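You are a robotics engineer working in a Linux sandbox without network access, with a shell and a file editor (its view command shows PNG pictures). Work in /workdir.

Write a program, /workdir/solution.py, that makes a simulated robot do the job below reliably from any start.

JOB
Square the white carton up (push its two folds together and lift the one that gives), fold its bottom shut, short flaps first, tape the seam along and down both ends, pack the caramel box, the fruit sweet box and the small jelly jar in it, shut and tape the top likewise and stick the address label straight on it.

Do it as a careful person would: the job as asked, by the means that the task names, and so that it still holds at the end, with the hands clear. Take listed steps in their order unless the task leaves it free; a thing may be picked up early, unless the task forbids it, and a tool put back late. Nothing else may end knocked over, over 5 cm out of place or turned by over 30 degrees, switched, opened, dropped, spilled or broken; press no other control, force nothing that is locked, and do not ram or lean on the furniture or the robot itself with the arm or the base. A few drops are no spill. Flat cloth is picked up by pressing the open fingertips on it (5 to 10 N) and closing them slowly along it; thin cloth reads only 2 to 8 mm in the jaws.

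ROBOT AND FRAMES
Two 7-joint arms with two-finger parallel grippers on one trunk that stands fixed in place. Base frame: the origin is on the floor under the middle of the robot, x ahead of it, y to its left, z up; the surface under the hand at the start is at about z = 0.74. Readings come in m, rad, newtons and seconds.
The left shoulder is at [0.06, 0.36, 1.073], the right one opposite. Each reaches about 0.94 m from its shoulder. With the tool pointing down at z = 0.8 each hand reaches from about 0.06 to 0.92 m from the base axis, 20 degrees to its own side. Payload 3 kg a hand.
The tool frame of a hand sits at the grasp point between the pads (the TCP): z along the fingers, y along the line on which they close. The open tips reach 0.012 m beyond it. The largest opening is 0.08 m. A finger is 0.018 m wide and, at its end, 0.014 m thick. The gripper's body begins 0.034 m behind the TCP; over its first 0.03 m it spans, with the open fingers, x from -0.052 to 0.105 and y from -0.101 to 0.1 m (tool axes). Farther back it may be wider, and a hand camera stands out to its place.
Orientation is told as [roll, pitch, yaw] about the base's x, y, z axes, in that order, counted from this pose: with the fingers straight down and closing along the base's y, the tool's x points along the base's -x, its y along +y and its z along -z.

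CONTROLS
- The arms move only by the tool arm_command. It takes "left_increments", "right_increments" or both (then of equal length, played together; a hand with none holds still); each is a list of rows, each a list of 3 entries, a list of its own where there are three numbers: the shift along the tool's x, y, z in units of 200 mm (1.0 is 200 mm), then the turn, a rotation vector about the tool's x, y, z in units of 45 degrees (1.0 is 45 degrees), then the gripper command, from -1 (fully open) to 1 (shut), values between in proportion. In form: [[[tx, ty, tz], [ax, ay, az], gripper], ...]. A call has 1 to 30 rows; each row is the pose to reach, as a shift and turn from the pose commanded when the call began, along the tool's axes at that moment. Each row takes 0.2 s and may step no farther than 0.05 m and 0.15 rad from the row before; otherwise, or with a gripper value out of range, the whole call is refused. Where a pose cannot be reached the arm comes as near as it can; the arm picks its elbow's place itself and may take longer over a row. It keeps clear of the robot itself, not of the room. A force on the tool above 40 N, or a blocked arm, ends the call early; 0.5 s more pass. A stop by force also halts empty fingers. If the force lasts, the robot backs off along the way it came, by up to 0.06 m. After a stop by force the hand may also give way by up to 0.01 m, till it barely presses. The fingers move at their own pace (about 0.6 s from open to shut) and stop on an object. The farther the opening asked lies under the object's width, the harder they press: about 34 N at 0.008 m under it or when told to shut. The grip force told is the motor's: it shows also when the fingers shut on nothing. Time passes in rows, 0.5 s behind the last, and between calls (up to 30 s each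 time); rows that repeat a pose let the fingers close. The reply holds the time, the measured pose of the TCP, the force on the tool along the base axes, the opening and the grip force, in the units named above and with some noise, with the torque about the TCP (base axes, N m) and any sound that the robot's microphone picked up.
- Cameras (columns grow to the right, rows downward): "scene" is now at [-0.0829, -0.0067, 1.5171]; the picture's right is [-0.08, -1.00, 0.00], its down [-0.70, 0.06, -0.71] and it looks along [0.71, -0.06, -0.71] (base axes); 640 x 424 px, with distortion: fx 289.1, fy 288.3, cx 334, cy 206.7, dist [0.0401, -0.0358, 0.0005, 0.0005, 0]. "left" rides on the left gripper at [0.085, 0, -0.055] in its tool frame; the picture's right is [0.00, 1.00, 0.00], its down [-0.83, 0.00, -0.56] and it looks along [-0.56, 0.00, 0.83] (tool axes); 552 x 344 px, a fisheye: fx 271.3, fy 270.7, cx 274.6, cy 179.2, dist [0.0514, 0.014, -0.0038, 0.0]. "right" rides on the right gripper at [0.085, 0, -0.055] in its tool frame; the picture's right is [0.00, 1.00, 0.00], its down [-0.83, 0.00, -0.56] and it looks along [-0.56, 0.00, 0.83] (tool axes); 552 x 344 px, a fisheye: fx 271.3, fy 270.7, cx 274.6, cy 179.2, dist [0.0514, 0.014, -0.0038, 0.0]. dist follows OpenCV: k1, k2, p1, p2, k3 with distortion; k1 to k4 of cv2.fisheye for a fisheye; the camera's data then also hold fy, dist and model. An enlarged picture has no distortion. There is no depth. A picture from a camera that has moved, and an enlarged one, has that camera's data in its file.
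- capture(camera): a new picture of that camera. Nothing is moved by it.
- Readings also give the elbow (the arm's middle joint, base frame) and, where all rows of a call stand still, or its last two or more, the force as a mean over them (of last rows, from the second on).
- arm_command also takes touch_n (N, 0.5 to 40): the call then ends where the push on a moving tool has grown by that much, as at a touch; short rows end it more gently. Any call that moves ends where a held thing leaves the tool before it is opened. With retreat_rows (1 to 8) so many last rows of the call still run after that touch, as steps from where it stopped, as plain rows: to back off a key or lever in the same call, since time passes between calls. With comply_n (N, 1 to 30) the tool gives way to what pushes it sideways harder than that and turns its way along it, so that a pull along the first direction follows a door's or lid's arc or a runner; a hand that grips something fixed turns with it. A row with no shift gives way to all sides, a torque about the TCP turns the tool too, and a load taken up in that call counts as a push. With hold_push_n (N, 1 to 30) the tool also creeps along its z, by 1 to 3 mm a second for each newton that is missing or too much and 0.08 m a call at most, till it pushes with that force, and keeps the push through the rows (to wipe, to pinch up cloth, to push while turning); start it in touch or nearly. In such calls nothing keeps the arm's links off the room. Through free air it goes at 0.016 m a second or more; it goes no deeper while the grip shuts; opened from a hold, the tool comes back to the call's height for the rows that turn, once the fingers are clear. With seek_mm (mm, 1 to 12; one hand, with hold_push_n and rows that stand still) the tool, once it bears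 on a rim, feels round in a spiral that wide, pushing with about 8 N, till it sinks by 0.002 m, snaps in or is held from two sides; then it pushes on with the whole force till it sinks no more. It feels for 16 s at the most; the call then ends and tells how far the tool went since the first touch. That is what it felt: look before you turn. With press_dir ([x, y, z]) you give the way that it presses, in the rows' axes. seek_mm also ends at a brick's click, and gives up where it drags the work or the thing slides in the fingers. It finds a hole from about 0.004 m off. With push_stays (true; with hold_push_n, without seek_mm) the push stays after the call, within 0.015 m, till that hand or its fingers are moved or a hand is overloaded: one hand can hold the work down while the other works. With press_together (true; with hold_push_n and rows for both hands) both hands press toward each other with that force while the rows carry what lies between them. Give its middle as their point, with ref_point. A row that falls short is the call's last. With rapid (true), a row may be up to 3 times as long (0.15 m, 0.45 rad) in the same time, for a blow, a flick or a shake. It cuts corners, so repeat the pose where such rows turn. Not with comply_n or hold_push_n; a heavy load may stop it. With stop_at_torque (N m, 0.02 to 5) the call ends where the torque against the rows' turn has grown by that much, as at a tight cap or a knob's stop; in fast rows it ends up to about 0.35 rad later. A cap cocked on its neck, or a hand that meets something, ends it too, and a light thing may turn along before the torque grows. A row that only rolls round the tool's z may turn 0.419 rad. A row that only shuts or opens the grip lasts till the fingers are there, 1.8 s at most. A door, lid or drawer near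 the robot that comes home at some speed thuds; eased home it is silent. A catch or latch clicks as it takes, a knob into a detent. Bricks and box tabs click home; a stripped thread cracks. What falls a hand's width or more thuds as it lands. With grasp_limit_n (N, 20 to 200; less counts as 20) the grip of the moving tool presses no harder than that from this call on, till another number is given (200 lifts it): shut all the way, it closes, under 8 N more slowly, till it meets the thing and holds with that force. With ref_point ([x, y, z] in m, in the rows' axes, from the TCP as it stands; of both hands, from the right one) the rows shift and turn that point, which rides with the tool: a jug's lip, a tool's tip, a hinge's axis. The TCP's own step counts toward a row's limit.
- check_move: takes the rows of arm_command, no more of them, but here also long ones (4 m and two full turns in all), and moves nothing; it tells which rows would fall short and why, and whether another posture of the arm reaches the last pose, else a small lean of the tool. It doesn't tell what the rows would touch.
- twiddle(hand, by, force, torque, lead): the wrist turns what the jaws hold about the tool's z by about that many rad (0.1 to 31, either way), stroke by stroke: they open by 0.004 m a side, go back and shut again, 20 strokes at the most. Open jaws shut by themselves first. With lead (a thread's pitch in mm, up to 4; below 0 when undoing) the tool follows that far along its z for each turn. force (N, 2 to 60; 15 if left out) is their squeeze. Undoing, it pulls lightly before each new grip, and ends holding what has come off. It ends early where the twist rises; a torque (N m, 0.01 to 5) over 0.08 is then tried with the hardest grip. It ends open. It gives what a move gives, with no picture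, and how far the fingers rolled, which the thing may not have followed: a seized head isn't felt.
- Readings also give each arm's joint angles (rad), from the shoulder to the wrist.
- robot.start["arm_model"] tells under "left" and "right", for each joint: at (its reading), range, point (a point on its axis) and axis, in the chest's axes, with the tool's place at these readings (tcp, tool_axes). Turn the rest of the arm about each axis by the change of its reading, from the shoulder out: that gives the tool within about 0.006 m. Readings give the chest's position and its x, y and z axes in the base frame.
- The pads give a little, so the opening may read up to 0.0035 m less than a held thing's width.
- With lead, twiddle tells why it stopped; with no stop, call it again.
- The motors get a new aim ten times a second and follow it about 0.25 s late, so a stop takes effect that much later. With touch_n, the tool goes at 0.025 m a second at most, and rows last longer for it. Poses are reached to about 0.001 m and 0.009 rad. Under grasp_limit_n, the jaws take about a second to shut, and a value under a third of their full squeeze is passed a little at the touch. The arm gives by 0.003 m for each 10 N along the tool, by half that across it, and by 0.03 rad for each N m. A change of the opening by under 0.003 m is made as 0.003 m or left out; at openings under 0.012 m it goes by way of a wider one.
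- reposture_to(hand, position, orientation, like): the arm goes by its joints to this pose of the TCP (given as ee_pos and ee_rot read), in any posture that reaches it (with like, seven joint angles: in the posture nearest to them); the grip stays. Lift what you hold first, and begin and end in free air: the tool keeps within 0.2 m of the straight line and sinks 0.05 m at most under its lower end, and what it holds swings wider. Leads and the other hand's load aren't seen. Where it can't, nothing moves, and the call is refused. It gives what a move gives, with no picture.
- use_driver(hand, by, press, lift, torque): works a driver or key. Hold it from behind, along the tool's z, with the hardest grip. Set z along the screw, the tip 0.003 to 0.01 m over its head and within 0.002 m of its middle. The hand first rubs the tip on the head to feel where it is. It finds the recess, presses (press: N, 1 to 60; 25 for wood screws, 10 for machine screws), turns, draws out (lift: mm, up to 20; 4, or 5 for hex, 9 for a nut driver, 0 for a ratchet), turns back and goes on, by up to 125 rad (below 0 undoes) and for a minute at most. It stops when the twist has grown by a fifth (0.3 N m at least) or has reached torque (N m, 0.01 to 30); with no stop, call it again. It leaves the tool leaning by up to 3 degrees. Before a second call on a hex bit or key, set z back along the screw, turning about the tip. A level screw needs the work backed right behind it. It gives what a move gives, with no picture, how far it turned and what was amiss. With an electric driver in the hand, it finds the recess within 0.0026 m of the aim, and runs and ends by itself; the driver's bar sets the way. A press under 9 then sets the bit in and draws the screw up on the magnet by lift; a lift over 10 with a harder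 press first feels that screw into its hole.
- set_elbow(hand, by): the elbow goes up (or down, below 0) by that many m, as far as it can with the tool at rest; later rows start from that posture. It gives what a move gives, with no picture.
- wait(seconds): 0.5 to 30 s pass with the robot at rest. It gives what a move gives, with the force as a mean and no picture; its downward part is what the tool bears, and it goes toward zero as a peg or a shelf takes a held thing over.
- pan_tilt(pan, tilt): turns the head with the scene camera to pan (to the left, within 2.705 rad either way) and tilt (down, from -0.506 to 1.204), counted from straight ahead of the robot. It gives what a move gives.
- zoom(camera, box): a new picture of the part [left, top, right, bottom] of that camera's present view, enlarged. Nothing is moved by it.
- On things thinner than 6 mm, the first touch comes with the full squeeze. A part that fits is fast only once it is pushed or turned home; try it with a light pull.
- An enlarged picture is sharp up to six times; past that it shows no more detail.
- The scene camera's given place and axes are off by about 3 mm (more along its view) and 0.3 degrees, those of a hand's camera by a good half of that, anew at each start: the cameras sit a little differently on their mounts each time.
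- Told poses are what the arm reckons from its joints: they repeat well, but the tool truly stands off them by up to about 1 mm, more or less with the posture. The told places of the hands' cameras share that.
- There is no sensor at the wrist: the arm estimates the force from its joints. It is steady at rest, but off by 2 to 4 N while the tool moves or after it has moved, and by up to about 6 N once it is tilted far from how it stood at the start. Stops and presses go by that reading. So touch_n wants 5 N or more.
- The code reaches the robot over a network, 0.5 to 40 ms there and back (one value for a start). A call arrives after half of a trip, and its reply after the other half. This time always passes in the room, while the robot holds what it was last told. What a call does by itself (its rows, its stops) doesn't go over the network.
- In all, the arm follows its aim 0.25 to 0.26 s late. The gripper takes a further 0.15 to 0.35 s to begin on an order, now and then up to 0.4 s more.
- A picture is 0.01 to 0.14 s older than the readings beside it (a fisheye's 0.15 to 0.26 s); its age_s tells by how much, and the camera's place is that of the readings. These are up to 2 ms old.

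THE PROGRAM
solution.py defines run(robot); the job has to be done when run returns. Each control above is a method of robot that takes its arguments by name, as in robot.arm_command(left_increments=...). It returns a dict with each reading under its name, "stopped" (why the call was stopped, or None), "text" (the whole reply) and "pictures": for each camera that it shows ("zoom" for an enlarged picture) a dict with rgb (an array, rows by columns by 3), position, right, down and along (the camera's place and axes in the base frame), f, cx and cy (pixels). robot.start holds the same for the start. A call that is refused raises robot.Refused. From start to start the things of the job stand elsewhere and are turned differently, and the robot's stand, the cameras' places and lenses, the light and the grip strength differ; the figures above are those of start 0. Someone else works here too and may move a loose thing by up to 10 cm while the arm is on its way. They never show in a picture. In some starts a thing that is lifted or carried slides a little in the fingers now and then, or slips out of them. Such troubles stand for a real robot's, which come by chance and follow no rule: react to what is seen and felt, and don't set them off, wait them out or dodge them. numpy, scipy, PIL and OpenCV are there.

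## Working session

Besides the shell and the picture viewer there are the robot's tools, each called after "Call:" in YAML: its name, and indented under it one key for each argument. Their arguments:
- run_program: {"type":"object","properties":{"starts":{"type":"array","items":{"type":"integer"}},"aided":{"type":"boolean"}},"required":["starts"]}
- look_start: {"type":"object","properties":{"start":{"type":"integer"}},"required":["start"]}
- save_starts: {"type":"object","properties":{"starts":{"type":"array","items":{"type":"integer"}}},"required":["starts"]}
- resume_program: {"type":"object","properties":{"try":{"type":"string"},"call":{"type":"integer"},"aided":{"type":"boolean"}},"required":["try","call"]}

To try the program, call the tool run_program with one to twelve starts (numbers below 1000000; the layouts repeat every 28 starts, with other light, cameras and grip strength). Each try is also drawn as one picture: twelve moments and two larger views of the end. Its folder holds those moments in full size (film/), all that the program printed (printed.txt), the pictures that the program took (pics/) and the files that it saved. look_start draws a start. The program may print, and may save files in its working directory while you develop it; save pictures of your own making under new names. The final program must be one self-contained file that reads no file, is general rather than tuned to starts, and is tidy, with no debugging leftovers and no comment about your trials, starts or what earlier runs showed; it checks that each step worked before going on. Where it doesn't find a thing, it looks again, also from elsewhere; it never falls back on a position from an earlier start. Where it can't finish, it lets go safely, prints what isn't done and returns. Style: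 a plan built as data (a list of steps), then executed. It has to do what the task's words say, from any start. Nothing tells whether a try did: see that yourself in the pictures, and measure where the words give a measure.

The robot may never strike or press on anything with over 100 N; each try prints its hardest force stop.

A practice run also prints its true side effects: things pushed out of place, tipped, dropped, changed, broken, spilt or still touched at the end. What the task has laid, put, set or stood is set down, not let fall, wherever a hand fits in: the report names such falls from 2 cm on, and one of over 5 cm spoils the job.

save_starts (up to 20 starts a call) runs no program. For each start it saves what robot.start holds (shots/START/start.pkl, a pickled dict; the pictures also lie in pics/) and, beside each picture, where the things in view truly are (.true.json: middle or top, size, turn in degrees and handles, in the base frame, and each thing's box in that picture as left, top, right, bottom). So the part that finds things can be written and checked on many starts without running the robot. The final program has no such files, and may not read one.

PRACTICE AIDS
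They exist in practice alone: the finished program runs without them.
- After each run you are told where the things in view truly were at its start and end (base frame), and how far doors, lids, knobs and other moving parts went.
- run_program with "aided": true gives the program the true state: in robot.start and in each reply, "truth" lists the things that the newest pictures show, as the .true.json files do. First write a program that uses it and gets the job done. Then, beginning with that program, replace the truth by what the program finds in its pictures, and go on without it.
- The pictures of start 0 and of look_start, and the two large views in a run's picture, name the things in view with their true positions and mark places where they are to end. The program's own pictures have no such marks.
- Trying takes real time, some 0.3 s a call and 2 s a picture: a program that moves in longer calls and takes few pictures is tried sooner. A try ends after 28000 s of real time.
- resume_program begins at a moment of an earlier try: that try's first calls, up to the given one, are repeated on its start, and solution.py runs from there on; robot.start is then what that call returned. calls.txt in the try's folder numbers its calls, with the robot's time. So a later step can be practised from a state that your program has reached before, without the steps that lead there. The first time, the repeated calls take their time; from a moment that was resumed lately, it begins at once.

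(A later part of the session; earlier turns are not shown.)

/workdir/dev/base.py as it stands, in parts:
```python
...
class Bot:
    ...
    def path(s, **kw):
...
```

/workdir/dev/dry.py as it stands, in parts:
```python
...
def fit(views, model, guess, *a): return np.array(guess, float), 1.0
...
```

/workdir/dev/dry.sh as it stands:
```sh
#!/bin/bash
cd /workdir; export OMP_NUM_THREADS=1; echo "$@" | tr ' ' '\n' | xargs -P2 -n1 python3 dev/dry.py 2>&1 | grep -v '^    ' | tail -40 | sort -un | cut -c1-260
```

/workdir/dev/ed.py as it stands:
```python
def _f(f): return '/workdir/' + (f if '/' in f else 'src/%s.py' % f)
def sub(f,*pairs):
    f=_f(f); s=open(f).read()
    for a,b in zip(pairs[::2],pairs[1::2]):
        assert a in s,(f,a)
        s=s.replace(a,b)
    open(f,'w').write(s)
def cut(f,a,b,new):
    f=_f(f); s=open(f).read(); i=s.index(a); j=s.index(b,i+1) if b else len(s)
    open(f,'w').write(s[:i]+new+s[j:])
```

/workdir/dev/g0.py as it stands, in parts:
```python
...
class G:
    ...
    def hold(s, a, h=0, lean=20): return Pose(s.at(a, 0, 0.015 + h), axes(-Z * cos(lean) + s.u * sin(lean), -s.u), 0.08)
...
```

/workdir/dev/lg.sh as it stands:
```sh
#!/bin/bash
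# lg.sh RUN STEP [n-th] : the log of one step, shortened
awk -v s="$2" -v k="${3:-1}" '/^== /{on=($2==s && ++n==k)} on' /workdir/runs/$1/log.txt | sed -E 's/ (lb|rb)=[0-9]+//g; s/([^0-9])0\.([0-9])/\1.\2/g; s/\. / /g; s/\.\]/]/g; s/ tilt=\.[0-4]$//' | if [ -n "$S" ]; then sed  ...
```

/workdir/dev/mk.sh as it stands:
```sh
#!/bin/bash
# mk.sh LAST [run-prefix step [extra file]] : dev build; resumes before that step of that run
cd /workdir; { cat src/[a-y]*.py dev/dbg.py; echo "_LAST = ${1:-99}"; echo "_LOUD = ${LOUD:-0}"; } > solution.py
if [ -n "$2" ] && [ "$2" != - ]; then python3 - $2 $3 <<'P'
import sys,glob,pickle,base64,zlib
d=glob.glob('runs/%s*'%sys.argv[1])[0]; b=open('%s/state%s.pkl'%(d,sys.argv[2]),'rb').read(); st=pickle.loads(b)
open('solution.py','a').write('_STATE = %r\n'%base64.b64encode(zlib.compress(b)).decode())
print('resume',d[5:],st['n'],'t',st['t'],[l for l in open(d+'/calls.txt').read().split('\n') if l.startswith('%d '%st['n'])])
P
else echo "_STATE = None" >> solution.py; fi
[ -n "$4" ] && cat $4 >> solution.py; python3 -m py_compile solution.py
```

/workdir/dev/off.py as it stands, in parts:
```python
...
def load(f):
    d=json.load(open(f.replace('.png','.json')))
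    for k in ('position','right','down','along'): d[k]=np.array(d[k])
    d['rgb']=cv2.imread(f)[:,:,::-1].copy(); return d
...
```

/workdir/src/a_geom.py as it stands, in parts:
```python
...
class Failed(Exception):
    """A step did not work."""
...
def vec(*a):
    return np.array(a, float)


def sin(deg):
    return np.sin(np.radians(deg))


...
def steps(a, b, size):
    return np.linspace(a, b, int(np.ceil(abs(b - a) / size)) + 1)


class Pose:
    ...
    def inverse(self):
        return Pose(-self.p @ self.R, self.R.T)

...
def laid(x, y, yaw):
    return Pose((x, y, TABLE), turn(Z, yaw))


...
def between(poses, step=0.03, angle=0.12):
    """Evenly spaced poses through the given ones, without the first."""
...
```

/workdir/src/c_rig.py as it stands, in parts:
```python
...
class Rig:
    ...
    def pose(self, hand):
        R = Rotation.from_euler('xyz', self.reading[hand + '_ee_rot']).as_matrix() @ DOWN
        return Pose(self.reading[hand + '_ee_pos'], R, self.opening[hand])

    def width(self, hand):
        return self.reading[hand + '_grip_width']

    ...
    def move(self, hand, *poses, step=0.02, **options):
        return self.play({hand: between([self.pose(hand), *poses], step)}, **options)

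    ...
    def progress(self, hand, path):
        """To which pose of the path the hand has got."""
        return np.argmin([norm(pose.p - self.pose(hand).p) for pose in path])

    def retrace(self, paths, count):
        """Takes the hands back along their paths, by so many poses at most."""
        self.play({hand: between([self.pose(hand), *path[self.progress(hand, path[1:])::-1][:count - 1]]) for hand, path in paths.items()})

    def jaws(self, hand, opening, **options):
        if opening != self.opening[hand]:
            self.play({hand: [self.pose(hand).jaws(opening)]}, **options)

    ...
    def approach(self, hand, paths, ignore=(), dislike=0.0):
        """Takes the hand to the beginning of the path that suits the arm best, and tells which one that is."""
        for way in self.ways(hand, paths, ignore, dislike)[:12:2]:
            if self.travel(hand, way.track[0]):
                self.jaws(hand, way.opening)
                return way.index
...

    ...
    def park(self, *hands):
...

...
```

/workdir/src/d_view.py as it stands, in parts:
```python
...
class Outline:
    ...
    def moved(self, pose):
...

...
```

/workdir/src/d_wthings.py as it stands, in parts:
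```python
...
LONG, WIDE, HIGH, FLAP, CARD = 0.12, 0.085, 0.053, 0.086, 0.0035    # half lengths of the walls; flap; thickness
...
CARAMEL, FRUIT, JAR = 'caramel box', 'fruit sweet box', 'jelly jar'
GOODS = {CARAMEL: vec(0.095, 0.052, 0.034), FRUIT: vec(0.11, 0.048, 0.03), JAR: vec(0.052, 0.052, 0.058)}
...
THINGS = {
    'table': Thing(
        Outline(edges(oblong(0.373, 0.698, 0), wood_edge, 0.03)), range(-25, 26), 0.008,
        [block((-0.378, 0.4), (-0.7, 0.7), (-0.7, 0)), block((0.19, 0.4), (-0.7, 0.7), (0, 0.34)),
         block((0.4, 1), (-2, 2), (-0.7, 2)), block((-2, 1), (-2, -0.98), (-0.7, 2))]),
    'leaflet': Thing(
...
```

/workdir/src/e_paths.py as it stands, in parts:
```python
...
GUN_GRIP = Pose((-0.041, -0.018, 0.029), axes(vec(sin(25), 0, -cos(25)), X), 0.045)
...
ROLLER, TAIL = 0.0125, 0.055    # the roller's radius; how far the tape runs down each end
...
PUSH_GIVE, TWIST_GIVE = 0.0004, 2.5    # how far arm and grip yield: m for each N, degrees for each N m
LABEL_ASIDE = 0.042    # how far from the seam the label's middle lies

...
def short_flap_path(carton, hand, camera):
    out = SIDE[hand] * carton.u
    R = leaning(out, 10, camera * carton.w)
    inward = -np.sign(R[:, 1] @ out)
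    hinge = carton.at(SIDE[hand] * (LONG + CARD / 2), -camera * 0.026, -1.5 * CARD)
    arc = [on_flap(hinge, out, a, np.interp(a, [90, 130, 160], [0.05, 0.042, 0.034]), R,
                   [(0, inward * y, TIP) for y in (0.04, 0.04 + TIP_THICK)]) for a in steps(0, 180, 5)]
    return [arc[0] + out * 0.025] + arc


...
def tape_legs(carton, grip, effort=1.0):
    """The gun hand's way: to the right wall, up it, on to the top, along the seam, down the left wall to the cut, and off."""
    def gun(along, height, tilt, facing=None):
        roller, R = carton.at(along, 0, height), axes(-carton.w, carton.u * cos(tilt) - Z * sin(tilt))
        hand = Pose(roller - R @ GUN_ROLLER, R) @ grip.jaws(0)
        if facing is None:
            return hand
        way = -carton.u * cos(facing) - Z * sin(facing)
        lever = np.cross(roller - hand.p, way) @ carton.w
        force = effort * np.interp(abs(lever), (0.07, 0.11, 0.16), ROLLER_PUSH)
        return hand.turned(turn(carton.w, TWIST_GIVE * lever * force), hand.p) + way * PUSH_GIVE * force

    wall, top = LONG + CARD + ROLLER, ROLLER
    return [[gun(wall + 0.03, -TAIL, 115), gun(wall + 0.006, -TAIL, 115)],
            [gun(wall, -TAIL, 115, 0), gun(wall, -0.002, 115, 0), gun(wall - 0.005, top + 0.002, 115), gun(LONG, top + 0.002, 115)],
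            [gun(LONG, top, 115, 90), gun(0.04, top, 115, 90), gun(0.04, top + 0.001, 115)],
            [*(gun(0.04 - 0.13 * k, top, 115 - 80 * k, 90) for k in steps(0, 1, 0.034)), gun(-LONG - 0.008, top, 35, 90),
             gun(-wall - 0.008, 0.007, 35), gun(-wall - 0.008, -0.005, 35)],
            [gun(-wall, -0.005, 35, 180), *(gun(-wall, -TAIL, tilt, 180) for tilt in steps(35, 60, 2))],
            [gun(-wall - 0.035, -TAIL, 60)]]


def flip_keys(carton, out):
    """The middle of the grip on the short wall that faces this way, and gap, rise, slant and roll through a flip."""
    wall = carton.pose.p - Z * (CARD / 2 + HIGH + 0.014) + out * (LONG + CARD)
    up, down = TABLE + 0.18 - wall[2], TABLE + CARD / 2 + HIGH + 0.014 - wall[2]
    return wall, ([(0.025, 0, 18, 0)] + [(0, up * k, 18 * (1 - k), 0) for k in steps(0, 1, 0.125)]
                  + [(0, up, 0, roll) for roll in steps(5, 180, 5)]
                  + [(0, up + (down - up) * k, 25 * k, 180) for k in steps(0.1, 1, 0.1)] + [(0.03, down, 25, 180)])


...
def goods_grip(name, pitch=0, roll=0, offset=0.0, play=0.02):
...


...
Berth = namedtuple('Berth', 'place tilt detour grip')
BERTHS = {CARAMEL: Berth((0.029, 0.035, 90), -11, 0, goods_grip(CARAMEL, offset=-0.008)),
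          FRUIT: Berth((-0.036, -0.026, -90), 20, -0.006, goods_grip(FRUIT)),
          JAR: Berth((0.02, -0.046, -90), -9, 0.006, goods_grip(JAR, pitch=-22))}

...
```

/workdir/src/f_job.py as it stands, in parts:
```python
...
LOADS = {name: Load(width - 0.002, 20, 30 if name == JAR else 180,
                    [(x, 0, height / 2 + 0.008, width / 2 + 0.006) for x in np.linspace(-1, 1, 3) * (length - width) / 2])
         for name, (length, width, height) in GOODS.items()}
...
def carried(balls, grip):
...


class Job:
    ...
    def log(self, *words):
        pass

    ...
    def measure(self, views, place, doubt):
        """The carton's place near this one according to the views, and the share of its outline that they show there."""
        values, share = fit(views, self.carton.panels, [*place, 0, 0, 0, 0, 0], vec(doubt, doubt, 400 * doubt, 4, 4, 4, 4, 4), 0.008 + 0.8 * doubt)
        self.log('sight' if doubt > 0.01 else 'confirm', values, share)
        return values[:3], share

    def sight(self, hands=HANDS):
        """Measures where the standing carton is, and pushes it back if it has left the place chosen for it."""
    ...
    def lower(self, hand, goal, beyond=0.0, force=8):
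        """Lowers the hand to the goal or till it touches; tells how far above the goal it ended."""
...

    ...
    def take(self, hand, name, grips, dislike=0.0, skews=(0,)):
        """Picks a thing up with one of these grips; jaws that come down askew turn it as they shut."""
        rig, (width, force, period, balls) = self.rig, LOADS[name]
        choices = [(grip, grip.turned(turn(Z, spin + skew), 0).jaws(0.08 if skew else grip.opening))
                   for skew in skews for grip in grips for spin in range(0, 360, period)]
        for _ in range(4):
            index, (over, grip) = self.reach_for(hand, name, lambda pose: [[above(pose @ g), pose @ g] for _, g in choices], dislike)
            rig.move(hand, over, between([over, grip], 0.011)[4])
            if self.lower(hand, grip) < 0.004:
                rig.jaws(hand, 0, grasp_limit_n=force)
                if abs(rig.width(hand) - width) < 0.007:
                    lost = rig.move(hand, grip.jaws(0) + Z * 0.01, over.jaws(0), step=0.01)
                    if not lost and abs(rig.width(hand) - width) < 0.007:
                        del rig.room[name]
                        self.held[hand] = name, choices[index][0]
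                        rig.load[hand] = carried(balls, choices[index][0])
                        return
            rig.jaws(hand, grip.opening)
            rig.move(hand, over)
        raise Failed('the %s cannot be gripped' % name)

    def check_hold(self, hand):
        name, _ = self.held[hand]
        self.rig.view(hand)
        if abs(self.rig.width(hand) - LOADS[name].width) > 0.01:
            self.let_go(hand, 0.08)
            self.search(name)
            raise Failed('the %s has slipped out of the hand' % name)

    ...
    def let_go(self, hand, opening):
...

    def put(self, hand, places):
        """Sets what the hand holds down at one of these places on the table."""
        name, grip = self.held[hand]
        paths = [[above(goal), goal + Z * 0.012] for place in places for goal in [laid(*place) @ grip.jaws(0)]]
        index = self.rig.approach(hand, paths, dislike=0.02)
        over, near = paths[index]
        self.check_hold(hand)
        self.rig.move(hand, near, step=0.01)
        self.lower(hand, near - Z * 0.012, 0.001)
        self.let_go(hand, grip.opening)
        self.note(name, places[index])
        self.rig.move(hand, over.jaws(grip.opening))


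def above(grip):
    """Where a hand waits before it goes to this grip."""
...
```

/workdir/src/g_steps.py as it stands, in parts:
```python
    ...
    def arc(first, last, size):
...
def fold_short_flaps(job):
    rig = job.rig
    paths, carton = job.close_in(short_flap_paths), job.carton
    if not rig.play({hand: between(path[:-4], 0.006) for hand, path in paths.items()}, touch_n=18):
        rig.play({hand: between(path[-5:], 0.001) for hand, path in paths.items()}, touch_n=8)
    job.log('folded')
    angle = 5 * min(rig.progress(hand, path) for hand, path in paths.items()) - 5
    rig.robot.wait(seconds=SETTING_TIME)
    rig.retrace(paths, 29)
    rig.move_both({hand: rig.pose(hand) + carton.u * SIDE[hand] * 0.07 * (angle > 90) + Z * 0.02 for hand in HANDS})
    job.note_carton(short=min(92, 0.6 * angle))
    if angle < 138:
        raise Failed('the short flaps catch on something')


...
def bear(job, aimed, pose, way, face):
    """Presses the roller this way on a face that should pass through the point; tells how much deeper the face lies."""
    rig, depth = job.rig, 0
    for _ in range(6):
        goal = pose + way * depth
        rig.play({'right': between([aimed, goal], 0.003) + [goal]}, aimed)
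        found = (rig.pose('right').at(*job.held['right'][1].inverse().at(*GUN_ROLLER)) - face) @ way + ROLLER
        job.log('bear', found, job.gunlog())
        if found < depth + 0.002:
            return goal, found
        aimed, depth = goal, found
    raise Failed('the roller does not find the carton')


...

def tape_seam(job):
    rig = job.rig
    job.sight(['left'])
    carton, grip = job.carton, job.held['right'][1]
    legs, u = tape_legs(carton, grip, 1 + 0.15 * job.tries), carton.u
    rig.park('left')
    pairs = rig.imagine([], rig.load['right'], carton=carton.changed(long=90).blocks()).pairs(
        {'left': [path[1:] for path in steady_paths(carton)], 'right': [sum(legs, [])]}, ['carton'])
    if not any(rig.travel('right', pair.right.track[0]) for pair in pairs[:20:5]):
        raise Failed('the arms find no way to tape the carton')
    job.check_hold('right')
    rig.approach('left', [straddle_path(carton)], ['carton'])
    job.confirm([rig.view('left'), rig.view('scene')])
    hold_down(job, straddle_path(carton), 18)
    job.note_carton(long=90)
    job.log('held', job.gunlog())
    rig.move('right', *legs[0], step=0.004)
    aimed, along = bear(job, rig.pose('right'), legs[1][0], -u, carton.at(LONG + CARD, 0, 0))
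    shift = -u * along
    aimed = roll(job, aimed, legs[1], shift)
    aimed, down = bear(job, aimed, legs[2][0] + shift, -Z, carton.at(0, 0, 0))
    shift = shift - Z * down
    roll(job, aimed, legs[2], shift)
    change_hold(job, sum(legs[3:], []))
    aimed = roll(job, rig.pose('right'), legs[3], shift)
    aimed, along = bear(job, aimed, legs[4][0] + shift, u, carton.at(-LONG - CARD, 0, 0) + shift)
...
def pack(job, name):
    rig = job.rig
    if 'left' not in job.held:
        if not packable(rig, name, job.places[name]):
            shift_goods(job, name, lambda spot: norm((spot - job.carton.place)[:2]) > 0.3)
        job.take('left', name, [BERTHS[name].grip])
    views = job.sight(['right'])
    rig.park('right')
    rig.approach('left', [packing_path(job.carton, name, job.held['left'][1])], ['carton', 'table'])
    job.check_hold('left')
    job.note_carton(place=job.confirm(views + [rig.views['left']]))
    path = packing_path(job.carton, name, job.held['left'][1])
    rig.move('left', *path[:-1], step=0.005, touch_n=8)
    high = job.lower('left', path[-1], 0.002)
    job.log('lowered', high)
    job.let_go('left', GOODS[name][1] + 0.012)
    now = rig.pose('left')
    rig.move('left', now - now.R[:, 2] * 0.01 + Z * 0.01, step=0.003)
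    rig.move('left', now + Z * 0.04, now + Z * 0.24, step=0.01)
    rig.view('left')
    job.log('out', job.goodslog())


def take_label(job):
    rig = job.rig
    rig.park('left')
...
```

```bash
cd /workdir && grep -B3 -A2 "REFUSED arm" runs/06[2-8]*/log.txt | sed -E 's/ th=.*//; s/runs\///; s/log.txt//' | cut -c1-170; S=1 dev/lg.sh 068_start2 14; for s in 15 16 17; do S=1 W=200 dev/lg.sh 068_start19 $s; done
```

```text
062_start15/-#97 bent 134 -0.0435 F [-0. -1. -4.] [-1. -1. 0.]
062_start15/-== 6 square the carton #101 t=224 real 238
062_start15/-#108 tube [0.722 0.062] [-99.8 23.2] 0.53 ERR -4,-20/0.1
062_start15/:  REFUSED arm_command row 1 steps farther than a row can; nothing moved
062_start15/-FAILED 6 #116 row 1 steps farther than a row can; nothing moved ['overbend', 'press', '_play2']
062_start15/-== 6 square the carton #121 t=265 real 267
062_start15/-#128 tube [0.724 0.072] [-99.6 20.7] 0.73 ERR -3,-10/0.4
062_start15/:  REFUSED arm_command row 1 steps farther than a row can; nothing moved
062_start15/-FAILED 6 #137 row 1 steps farther than a row can; nothing moved ['overbend', 'press', '_play2']
062_start15/-== 6 square the carton #143 t=307 real 295
062_start15/-#150 tube [0.723 0.071] [-99.7 17.8] 0.75 ERR -3,-11/0.2
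062_start15/:  REFUSED arm_command row 1 steps farther than a row can; nothing moved
062_start15/-FAILED 6 #158 row 1 steps farther than a row can; nothing moved ['overbend', 'press', '_play2']
062_start15/-GAVE UP
== 14 turn the carton upright #321 t=657 real 758
#325 sight [.577 .05 ] [-56.5 -1.5 .7 -.8 2.1 3.4] .81 ERR -2,-1/-.3
#337 confirm [.57 .052] [-55.3 -3.7 .3 .9 2.3 6.2] .63 ERR -9,1/.9
  STOP #342 stopped in row 24 (right hand): the force on the tool passed its limit at 40 N (the readings are from after the stop); the commanded pose 
#342 down F [-1 -1 0] [ 2 2 -0]
#343 free F [-0 -0 2] [-1 2 1]
== 15 pack the caramel box #308 t=643 real 796
  find caramel box [.511 .643 6.065] .77 1.00 ERR -2,-3/.1
#323 sight [.609 .046] [-58.4 2 .6 -.2 1.6 2.6] .86 ERR -0,3/-.9
#329 confirm [.611 .044] [-56.8 .4 3.9 .9 2.4 .9] .87 ERR 1,1/.8
#332 lowered -.001 F [-2 1 1] [ 1 -0 1]
  !SLIP #333 caramel box [-9 -1 15] [-9  2 13] 34.0 15
#336 out [('c', 23, 37, 28, 15), ('f', -446, 250, 15, 0), ('s', -413, 528, 29, 0)] F [-1 -0 0] [1 1 1]
== 16 pack the fruit sweet box #336 t=698 real 867
  find fruit sweet box [.57  .55  6.051] .71 .82 ERR -5,-4/.1
#348 sight [.61 .045] [-57.9 2 .6 -.6 2.1 2.7] .84 ERR -1,2/-.8
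#355 confirm [.61 .045] [-57.8 1.9 .6 -.3 2.6 2.2] .87 ERR -1,2/-.7
#358 lowered -.0016 F [ 1 -2 0] [ 0 -1 0]
#362 out [('c', 27, 34, 24, 8), ('f', -33, -32, 23, 9), ('s', -422, 521, 29, 0)] F [ 1 0 -1] [ 0 -0 0]
== 17 pack the jelly jar #362 t=750 real 943
  find jelly jar [  .823   .677 -15.782] .99 1.00 ERR -3,-2/.0
  !MOVED #367 small jelly jar [.826 .679 .769] [.878, .621, .769] -13.0 0
  find jelly jar [ .873  .62  16.526] .95 1.00 ERR -5,-1/.0
  find jelly jar [.875 .618 .451] .99 1.00 ERR -3,-3/.0
#384 sight [.609 .043] [-57.3 1.4 2.1 .1 1.1 1 ] .96 ERR -1,2/-.3
#388 confirm [.609 .044] [-57.8 1.7 2.8 -.1 .9 .9] .92 ERR -1,2/-.8
#391 lowered -.0023 F [ 0 -0 -2] [ 1 -1 -0]
  !SLIP #392 small jelly jar [ 7 -0 24] [ 7  2 26] -168.0 5
#395 out [('c', 28, 36, 24, 6), ('f', -35, -31, 22, 0), ('s', 17, -49, 35, 5)] F [-1 0 -0] [ 1 -2 0]
```

```bash
cd /workdir && cat > /tmp/e.py <<'E'
exec(open('dev/ed.py').read())
sub('e_paths',
 "gun(wall - 0.005, top + 0.002, 115), gun(LONG, top + 0.002, 115)],\n            [gun(LONG, top, 115, 90),",
 "gun(wall - 0.005, top + 0.002, 115), gun(LONG - 0.007, top + 0.002, 115)],\n            [gun(LONG - 0.007, top, 115, 90),",
 "for a in steps(0, 180, 5)]\n    return [arc[0] + out * 0.025] + arc", "for a in steps(0, 165, 5)]\n    return [arc[0] + out * 0.025] + arc",
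 "Berth((0.029, 0.035, 90), -11, 0, goods_grip(CARAMEL, offset=-0.008))", "Berth((0.027, 0.03, 90), -11, 0, goods_grip(CARAMEL, offset=-0.004))",
 "Berth((-0.036, -0.026, -90), 20, -0.006, goods_grip(FRUIT))", "Berth((-0.032, -0.019, -90), 20, -0.008, goods_grip(FRUIT, offset=0.008))",
 "Berth((0.02, -0.046, -90), -9, 0.006, goods_grip(JAR, pitch=-22))", "Berth((0.02, -0.05, -90), -9, 0.008, goods_grip(JAR, pitch=-24))",
 "for k in steps(0.1, 1, 0.1)] + [(0.03, down, 25, 180)])", "for k in sin(steps(6, 90, 6))] + [(0.03, down, 25, 180)])")
sub('g_steps',
 "    rig, depth = job.rig, 0\n", "    rig, depth, shut = job.rig, 0, job.rig.width('right')\n",
 "        job.log('bear', found", "        found -= PRY_GIVE * max(0, rig.width('right') - shut)\n        job.log('bear', found",
 "    job.log('folded')\n    angle = 5 * min(rig.progress(hand, path) for hand, path in paths.items()) - 5\n",
 "    angle = 5 * min(rig.progress(hand, path) for hand, path in paths.items()) - 5\n    job.log('folded', angle)\n",
 "between(path[:-4], 0.006)", "between(path[:-2], 0.006)", "between(path[-5:], 0.001)", "between(path[-3:], 0.001)",
 "rig.retrace(paths, 29)", "rig.retrace(paths, 26)")
sub('e_paths', "LABEL_ASIDE = ", "PRY_GIVE = 7.5    # how many times as far the roller yields as the handle pries the jaws open\nLABEL_ASIDE = ")
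E
python3 /tmp/e.py; S=1 W=170 dev/lg.sh 068_start23 11; S=1 W=170 dev/lg.sh 068_start23 11 2;  S=1 W=170 dev/lg.sh 068_start19 21
```

```text
== 11 tape the bottom #178 t=382 real 460
#180 sight [.6 .093] [-57.6 -1.1 0 -.4 -1.6 -4.3] .92 ERR -0,1/-.4 bb=42 fb=43
#190 confirm [.6 .091] [-56.4 -2.1 0 -.5 -2.1 -2.5] .81 ERR 0,-2/.7 bb=42 fb=43
#192 held rol [166 -0 -54] w=22.0 M=.03 off [ 0 -1 -2] F [-1 -0 14] [ 2 0 -1] bb=86 fb=86
#194 bear .0031 rol [133 -0 -54] w=22.6 M=-.53 off [-0 -0 -3] F [-2 -1 17] [ 6 -0 -2]
#195 bear .0059 rol [130 0 -53] w=22.9 M=-.64 off [-0 1 -2] F [-2 -1 18] [ 7 1 -1]
#196 bear .0074 rol [129 0 -53] w=22.9 M=-.73 off [-0 1 -3] F [-2 -1 17] [ 5 1 -2]
#197 rolled [113 15] .2 rol [112 0 15] w=22.0 M=-.06 off [ 1 -1 -2] F [-1 -1 17] [ 3 0 -3]
#198 bear .0009 rol [114 0 12] w=22.0 M=.59 off [ 2 -1 -1] F [-1 -1 17] [4 1 6]
#199 rolled [33 13] .2 rol [32 0 13] w=22.0 M=-.06 off [ 2 -1 -0] F [-1 -1 17] [ 1 1 -2]
#204 steady 3 1.3 .0147 F [-0 -1 -1] [ 3 1 -0]
#207 rolled [-7 8] .7 rol [-9 0 12] w=22.6 M=.30 off [ 2 -2 -1] F [-0 -2 25] [ 3 2 11]
#208 rolled [-57 7] -1.0 rol [-54 1 11] w=22.3 M=-.24 off [ 0 -0 -1] F [ 0 -2 25] [4 0 9]
#209 rolled [-101 5] -1.0 rol [-99 0 8] w=22.6 M=-.45 off [ 0 1 -0] F [ 0 -2 25] [3 1 7]
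#210 rolled [-151 -6] .2 rol [-152 1 -7] w=22.0 M=.47 off [ 0 -1 0] F [ 1 -1 25] [ 2 2 -1]
#211 bear .0064 rol [-137 1 -2] w=22.0 M=.52 off [-0 -0 -1] F [ 1 -1 26] [1 1 0]
#212 bear .0106 rol [-133 1 -4] w=22.3 M=.85 off [ 1 -2 -0] F [ 1 -1 26] [-1 2 -1]
#213 bear .0141 rol [-129 1 -4] w=22.9 M=.88 off [ 2 -2 0] F [ 1 -1 26] [-3 2 0]
#214 bear .0173 rol [-126 0 -3] w=23.2 M=.91 off [ 3 -4 -0] F [ 0 -1 26] [-2 2 -0]
  !SLIP #215 red tape gun [ 37 -17  19] [ 40 -13  17] -59.0 91
#215 bear .0212 rol [-122 1 -4] w=23.9 M=.92 off [ 3 -5 2] F [ 1 -1 26] [-3 3 0]
#216 bear .0245 rol [-119 1 -4] w=24.5 M=.94 off [ 3 -7 1] F [ 1 -1 26] [-3 2 0]
FAILED 11 #216 the roller does not find the carton ['bear']
== 11 tape the bottom #225 t=480 real 600
#228 sight [.6 .094] [-57.8 -1.2 0 -1 .2 1.8] .86 ERR -1,1/-.6
  reposture off by .84
#240 confirm [.602 .093] [-57.5 -1.6 0 -.3 4.1 3.9] .85 ERR 1,-1/-.3
#242 held rol [166 -0 -55] w=22.0 M=-.02 off [ 3 -1 -1] F [-2 -4 19] [ 2 2 -0] bt=2
  !SLIP #244 red tape gun [ 40 -13  17] [ 39 -19  20] 118.0 92
#244 bear .0039 rol [132 0 -52] w=22.9 M=-.63 off [ 3 1 -1] F [-2 -4 19] [ 6 0 -1]
#245 bear .0071 rol [129 1 -53] w=23.2 M=-.63 off [ 3 2 -1] F [-2 -4 19] [ 6 1 -0]
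#246 bear .0103 rol [126 1 -52] w=23.6 M=-.72 off [ 2 3 -2] F [-2 -4 18] [7 2 0]
#247 bear .013 rol [123 1 -52] w=23.9 M=-.68 off [ 2 4 -2] F [-2 -4 19] [ 8 2 -0]
#248 bear .0147 rol [121 1 -53] w=24.2 M=-.70 off [ 2 4 -2] F [-2 -4 19] [8 1 0]
  !SLIP #249 red tape gun [ 39 -19  20] [ 38 -25  19] 124.0 90
#249 rolled [105 15] -1.2 rol [112 0 13] w=25.7 M=-.70 off [ 2 7 -1] F [-3 -4 18] [8 1 1] bt=2
#250 bear .0068 rol [112 1 6] w=25.4 M=-.29 off [ 2 7 -1] F [-2 -4 18] [ 4 0 -2] bt=2
#251 bear .0141 rol [113 1 -2] w=25.4 M=-.34 off [ 2 7 -0] F [-2 -4 18] [ 3 1 -1] bt=2
#252 bear .0213 rol [113 0 -9] w=25.4 M=-.40 off [ 2 7 -1] F [-2 -3 18] [5 2 0] bt=2
#253 bear .0295 rol [113 1 -17] w=25.4 M=-.49 off [ 2 6 -1] F [-3 -4 19] [ 4 3 -1] bt=2
#254 bear .037 rol [113 1 -24] w=25.4 M=-.47 off [ 1 6 -1] F [-2 -4 18] [ 5 1 -0] bt=2
#255 bear .044 rol [114 0 -31] w=25.4 M=-.39 off [ 2 7 -1] F [-2 -3 19] [4 2 0] bt=2
FAILED 11 #255 the roller does not find the carton ['bear']
  !SLIP #257 red tape gun [ 38 -25  19] [ 44 -17  20] 122.0 90
  REFUSED reposture_to it found no way there; nothing moved
  REFUSED reposture_to it found no way there; nothing moved
  REFUSED reposture_to it found no way there; nothing moved
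== 21 tape the top #447 t=928 real 1169
#450 sight [.608 .035] [-57.4 .7 0 .9 1.1 -2.5] .90 ERR -2,-6/-.3 bt=44 ft=42 lt=100 rt=100
#464 confirm [.605 .042] [-57.3 -.8 -0 -.6 -1.9 -2.4] .80 ERR -5,1/-.2 bt=44 ft=42 lt=100 rt=100
#466 held rol [166 0 -54] w=22.1 M=-.04 off [ 1 -0 -1] F [-3 1 13] [ 1 -1 -4] bt=85 ft=85 lt=100 rt=100
#468 bear .0028 rol [133 -0 -52] w=22.1 M=-.66 off [ 1 0 -1] F [-3 2 17] [ 6 -1 -4] lt=100 rt=100
#469 bear .003 rol [133 -1 -53] w=22.1 M=-.93 off [ 1 -0 -1] F [-3 2 17] [ 7 0 -4] lt=100 rt=100
#470 rolled [117 14] .3 rol [116 -1 16] w=22.1 M=-.06 off [ 0 -0 -0] F [-3 2 17] [ 1 2 -5] lt=100 rt=100
#471 bear .0005 rol [119 -1 12] w=22.1 M=.34 off [ 0 -0 -0] F [-3 3 16] [ 1 -1 3] lt=100 rt=100
#472 rolled [37 13] .2 rol [36 -1 14] w=22.1 M=-.08 off [1 0 0] F [-3 2 17] [-0 0 -5] lt=100 rt=100
#478 steady 2 .8 .0265 F [ 1 -1 -1] [-1 -1 -3] lt=100 rt=100
#481 rolled [-1 8] .9 rol [-4 0 13] w=22.1 M=.34 off [ 1 -0 -1] F [ 1 -1 26] [1 1 9] lt=100 rt=100
#482 rolled [-50 7] -.9 rol [-48 -0 13] w=22.1 M=-.54 off [ 1 -1 -0] F [ 1 -1 26] [2 0 9] lt=100 rt=100
#483 rolled [-95 5] -1.5 rol [-91 -0 12] w=21.8 M=-.69 off [ 1 0 -1] F [ 1 -1 26] [2 1 5] lt=100 rt=100
#484 rolled [-147 -5] .1 rol [-148 1 -6] w=22.1 M=.40 off [ 1 -0 -0] F [ 1 -1 26] [-0 1 -6] lt=100 rt=100
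#485 bear -.0007 rol [-140 -0 -4] w=22.1 M=1.22 off [ 1 -1 -1] F [ 1 -1 26] [-6 1 -4] lt=100 rt=100
#486 rolled [-131 -52] 1.6 rol [-140 -1 -53] w=22.1 M=1.06 off [ 2 -1 -1] F [ 1 -1 26] [-7 -1 -4] lt=100 rt=100
#487 rolled [-130 -53] 1.7 rol [-143 -1 -51] w=22.1 M=1.06 off [ 1 -1 -1] F [ 1 -1 26] [-12 -0 0] lt=100 rt=100
```

```bash
cd /workdir && cat > /tmp/e.py <<'E'
exec(open('dev/ed.py').read())
sub('f_job',
"""                        self.held[hand] = name, choices[index][0]
                        rig.load[hand] = carried(balls, choices[index][0])
                        return
""", """                        return self.hold(hand, name, choices[index][0])
""",
"""    def check_hold(self, hand):
        name, _ = self.held[hand]
        self.rig.view(hand)
""", """    def hold(self, hand, name, grip):
        self.held[hand] = name, grip
        self.rig.load[hand] = carried(LOADS[name].balls, grip)

    def check_hold(self, hand):
        name, _ = self.held[hand]
""",
"""    def put(self, hand, places):
        \"\"\"Sets what the hand holds down at one of these places on the table.\"\"\"
        name, grip = self.held[hand]
        paths = [[above(goal), goal + Z * 0.012] for place in places for goal in [laid(*place) @ grip.jaws(0)]]
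        index = self.rig.approach(hand, paths, dislike=0.02)
        over, near = paths[index]
        self.check_hold(hand)
        self.rig.move(hand, near, step=0.01)
        self.lower(hand, near - Z * 0.012, 0.001)
""", """    def put(self, hand, places, droop=0.0):
        \"\"\"Sets what the hand holds, which may hang lower by so much, down at one of these places on the table.\"\"\"
        name, grip = self.held[hand]
        paths = [[above(goal) + Z * droop, goal + Z * 0.012] for place in places for goal in [laid(*place) @ grip.jaws(0)]]
        index = self.rig.approach(hand, paths, dislike=0.02)
        over, near = paths[index]
        self.check_hold(hand)
        self.rig.move(hand, near + Z * 0.003, step=0.005, touch_n=15)
        self.lower(hand, near - Z * 0.012, 0.001)
""",
"""        return values[:3], share

    def sight(""", """        return values[:3], share * (abs(values[3]) < 8)

    def sight(""")
sub('g_steps',
"""def tape_seam(job):
""", """def check_gun(job):
    \"\"\"Sees how far the gun has slid along its handle, and sets it down if that is too far to work with.\"\"\"
    rig = job.rig
    job.check_hold('right')
    view, gun = rig.view('right'), rig.pose('right') @ GUN_GRIP.inverse()
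    (slid, _), share = max((fit([view], lambda x, z: THINGS['tape gun'].outline.moved(gun + gun.R @ (x, 0, z)), (guess, 0), vec(0.01, 0.005))
                            for guess in steps(-0.008, 0.04, 0.008)), key=lambda found: found[1])
    job.log('in hand', slid, share)
    job.hold('right', 'tape gun', GUN_GRIP - X * (slid if share > 0.45 else 0.05))
    if share < 0.45 or slid > 0.012:
        rig.park('left')
        job.put('right', [job.layout.parking, job.places['tape gun']], 0.12)
        raise Failed('the tape gun has slid in the fingers')


def tape_seam(job):
""",
"""    carton, grip = job.carton, job.held['right'][1]
    legs, u = tape_legs(carton, grip, 1 + 0.15 * job.tries), carton.u
""", """    carton, u = job.carton, job.carton.u
""",
"""'right': [sum(legs, [])]}, ['carton'])
    if not any""", """'right': [sum(tape_legs(carton, GUN_GRIP), [])]}, ['carton'])
    if not any""",
"""    job.check_hold('right')
    rig.approach('left', [straddle""", """    check_gun(job)
    legs = tape_legs(carton, job.held['right'][1], 1 + 0.15 * job.tries)
    rig.approach('left', [straddle""",
"""    rig.move('right', *legs[0], step=0.004)
""", """    if rig.move('right', *legs[0], step=0.005, touch_n=12) and rig.progress('right', legs[0]) < 2:
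        raise Failed('the tape gun meets something beside the carton')
""",
"""    high = job.lower('left', path[-1], 0.002)
    job.log('lowered', high)
    job.let_go('left', GOODS[name][1] + 0.012)
    now = rig.pose('left')
    rig.move('left', now - now.R[:, 2] * 0.01 + Z * 0.01, step=0.003)
    rig.move('left', now + Z * 0.04, now + Z * 0.24, step=0.01)
    rig.view('left')
    job.log('out', job.goodslog())
""", """    high = job.lower('left', path[-1], 0.002)
    job.log('lowered', high)
    if high > 0.005 + 0.004 * job.tries:
        rig.move('left', *path[-3::-1], step=0.008)
        raise Failed('the %s catches on something in the carton' % name)
    job.let_go('left', GOODS[name][1] + 0.012)
    now = rig.pose('left')
    rig.move('left', now - now.R[:, 2] * 0.01 + Z * 0.01, step=0.003)
    rig.move('left', now + Z * 0.04, now + Z * 0.24, step=0.01)
    rig.view('left')
    job.log('out', job.goodslog())
""")
sub('e_paths',
"[[gun(wall + 0.03, -TAIL, 115), gun(wall + 0.006, -TAIL, 115)],", "[[gun(wall + 0.05, 0.02, 115), gun(wall + 0.03, -TAIL, 115), gun(wall + 0.006, -TAIL, 115)],")
E
python3 /tmp/e.py; time dev/dry.sh 0 1 2 3 5 6
```

```text
0 9.7 2.3 [0 0.13 0 ] [0.59 0.04 -57 ] [-0.02 0.02] (choose wh 17s) C F (1, 30) #418 37s
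1 9.7 1.6 [-0.01 0.08 0 ] [-0.03 0.06 0 ] [0.58 0.06 -57 ] [-0.02 0.06] [0.19 -0.15 0 ] (choose wh 17s) J C F parcel 0.04 right [0.0232 0.0151 0 ] right [-0.0409 0.0629 -0 ] (1, 30) #488 42s
2 10.9 2.3 [-0.01 0.09 0 ] [-0.04 0.02 0 ] [0.58 0.05 -57 ] [0 0.07] [0.15 -0.2 0 ] (choose wh 18s) J C F parcel 0.1 right [0.055 0.0357 0 ] right [-0.0674 0.1037 -0 ] (1, 30) #493 42s
3 9.6 1.6 [-0.01 0.09 0 ] [-0.01 0.09 0 ] [0.57 0.05 -57 ] [0 0.07] [0.16 -0.17 0 ] (choose wh 17s) J C F parcel 0.06 right [0.0344 0.0223 0 ] right [-0.0497 0.0765 -0 ] (1, 30) #477 41s
5 13.2 2.6 [-0.01 0.06 0 ] [-0 -0.05 0 ] [0.64 0.11 -57 ] [0 0.03] [0.19 -0.23 0 ] (choose wh 20s) C F parcel 0.1 right [0.0402 0.0261 0 ] right [-0.0716 0.1103 -0 ] (-1, 30) #487 41s
6 9.6 2.3 [-0.02 0.14 0 ] [0.58 0.04 -57 ] [0 0.01] (choose wh 17s) J C F (1, 30) #407 36s
real	2m1.338s
user	3m59.049s
sys	0m0.786s
```

```bash
cd /workdir && cat > /tmp/e.py <<'E'
exec(open('dev/ed.py').read())
sub('g_steps', "views + [rig.views['left']]", "views + [rig.view('left')]")
E
python3 /tmp/e.py; dev/mk.sh 99
```

```text
(no output)
```

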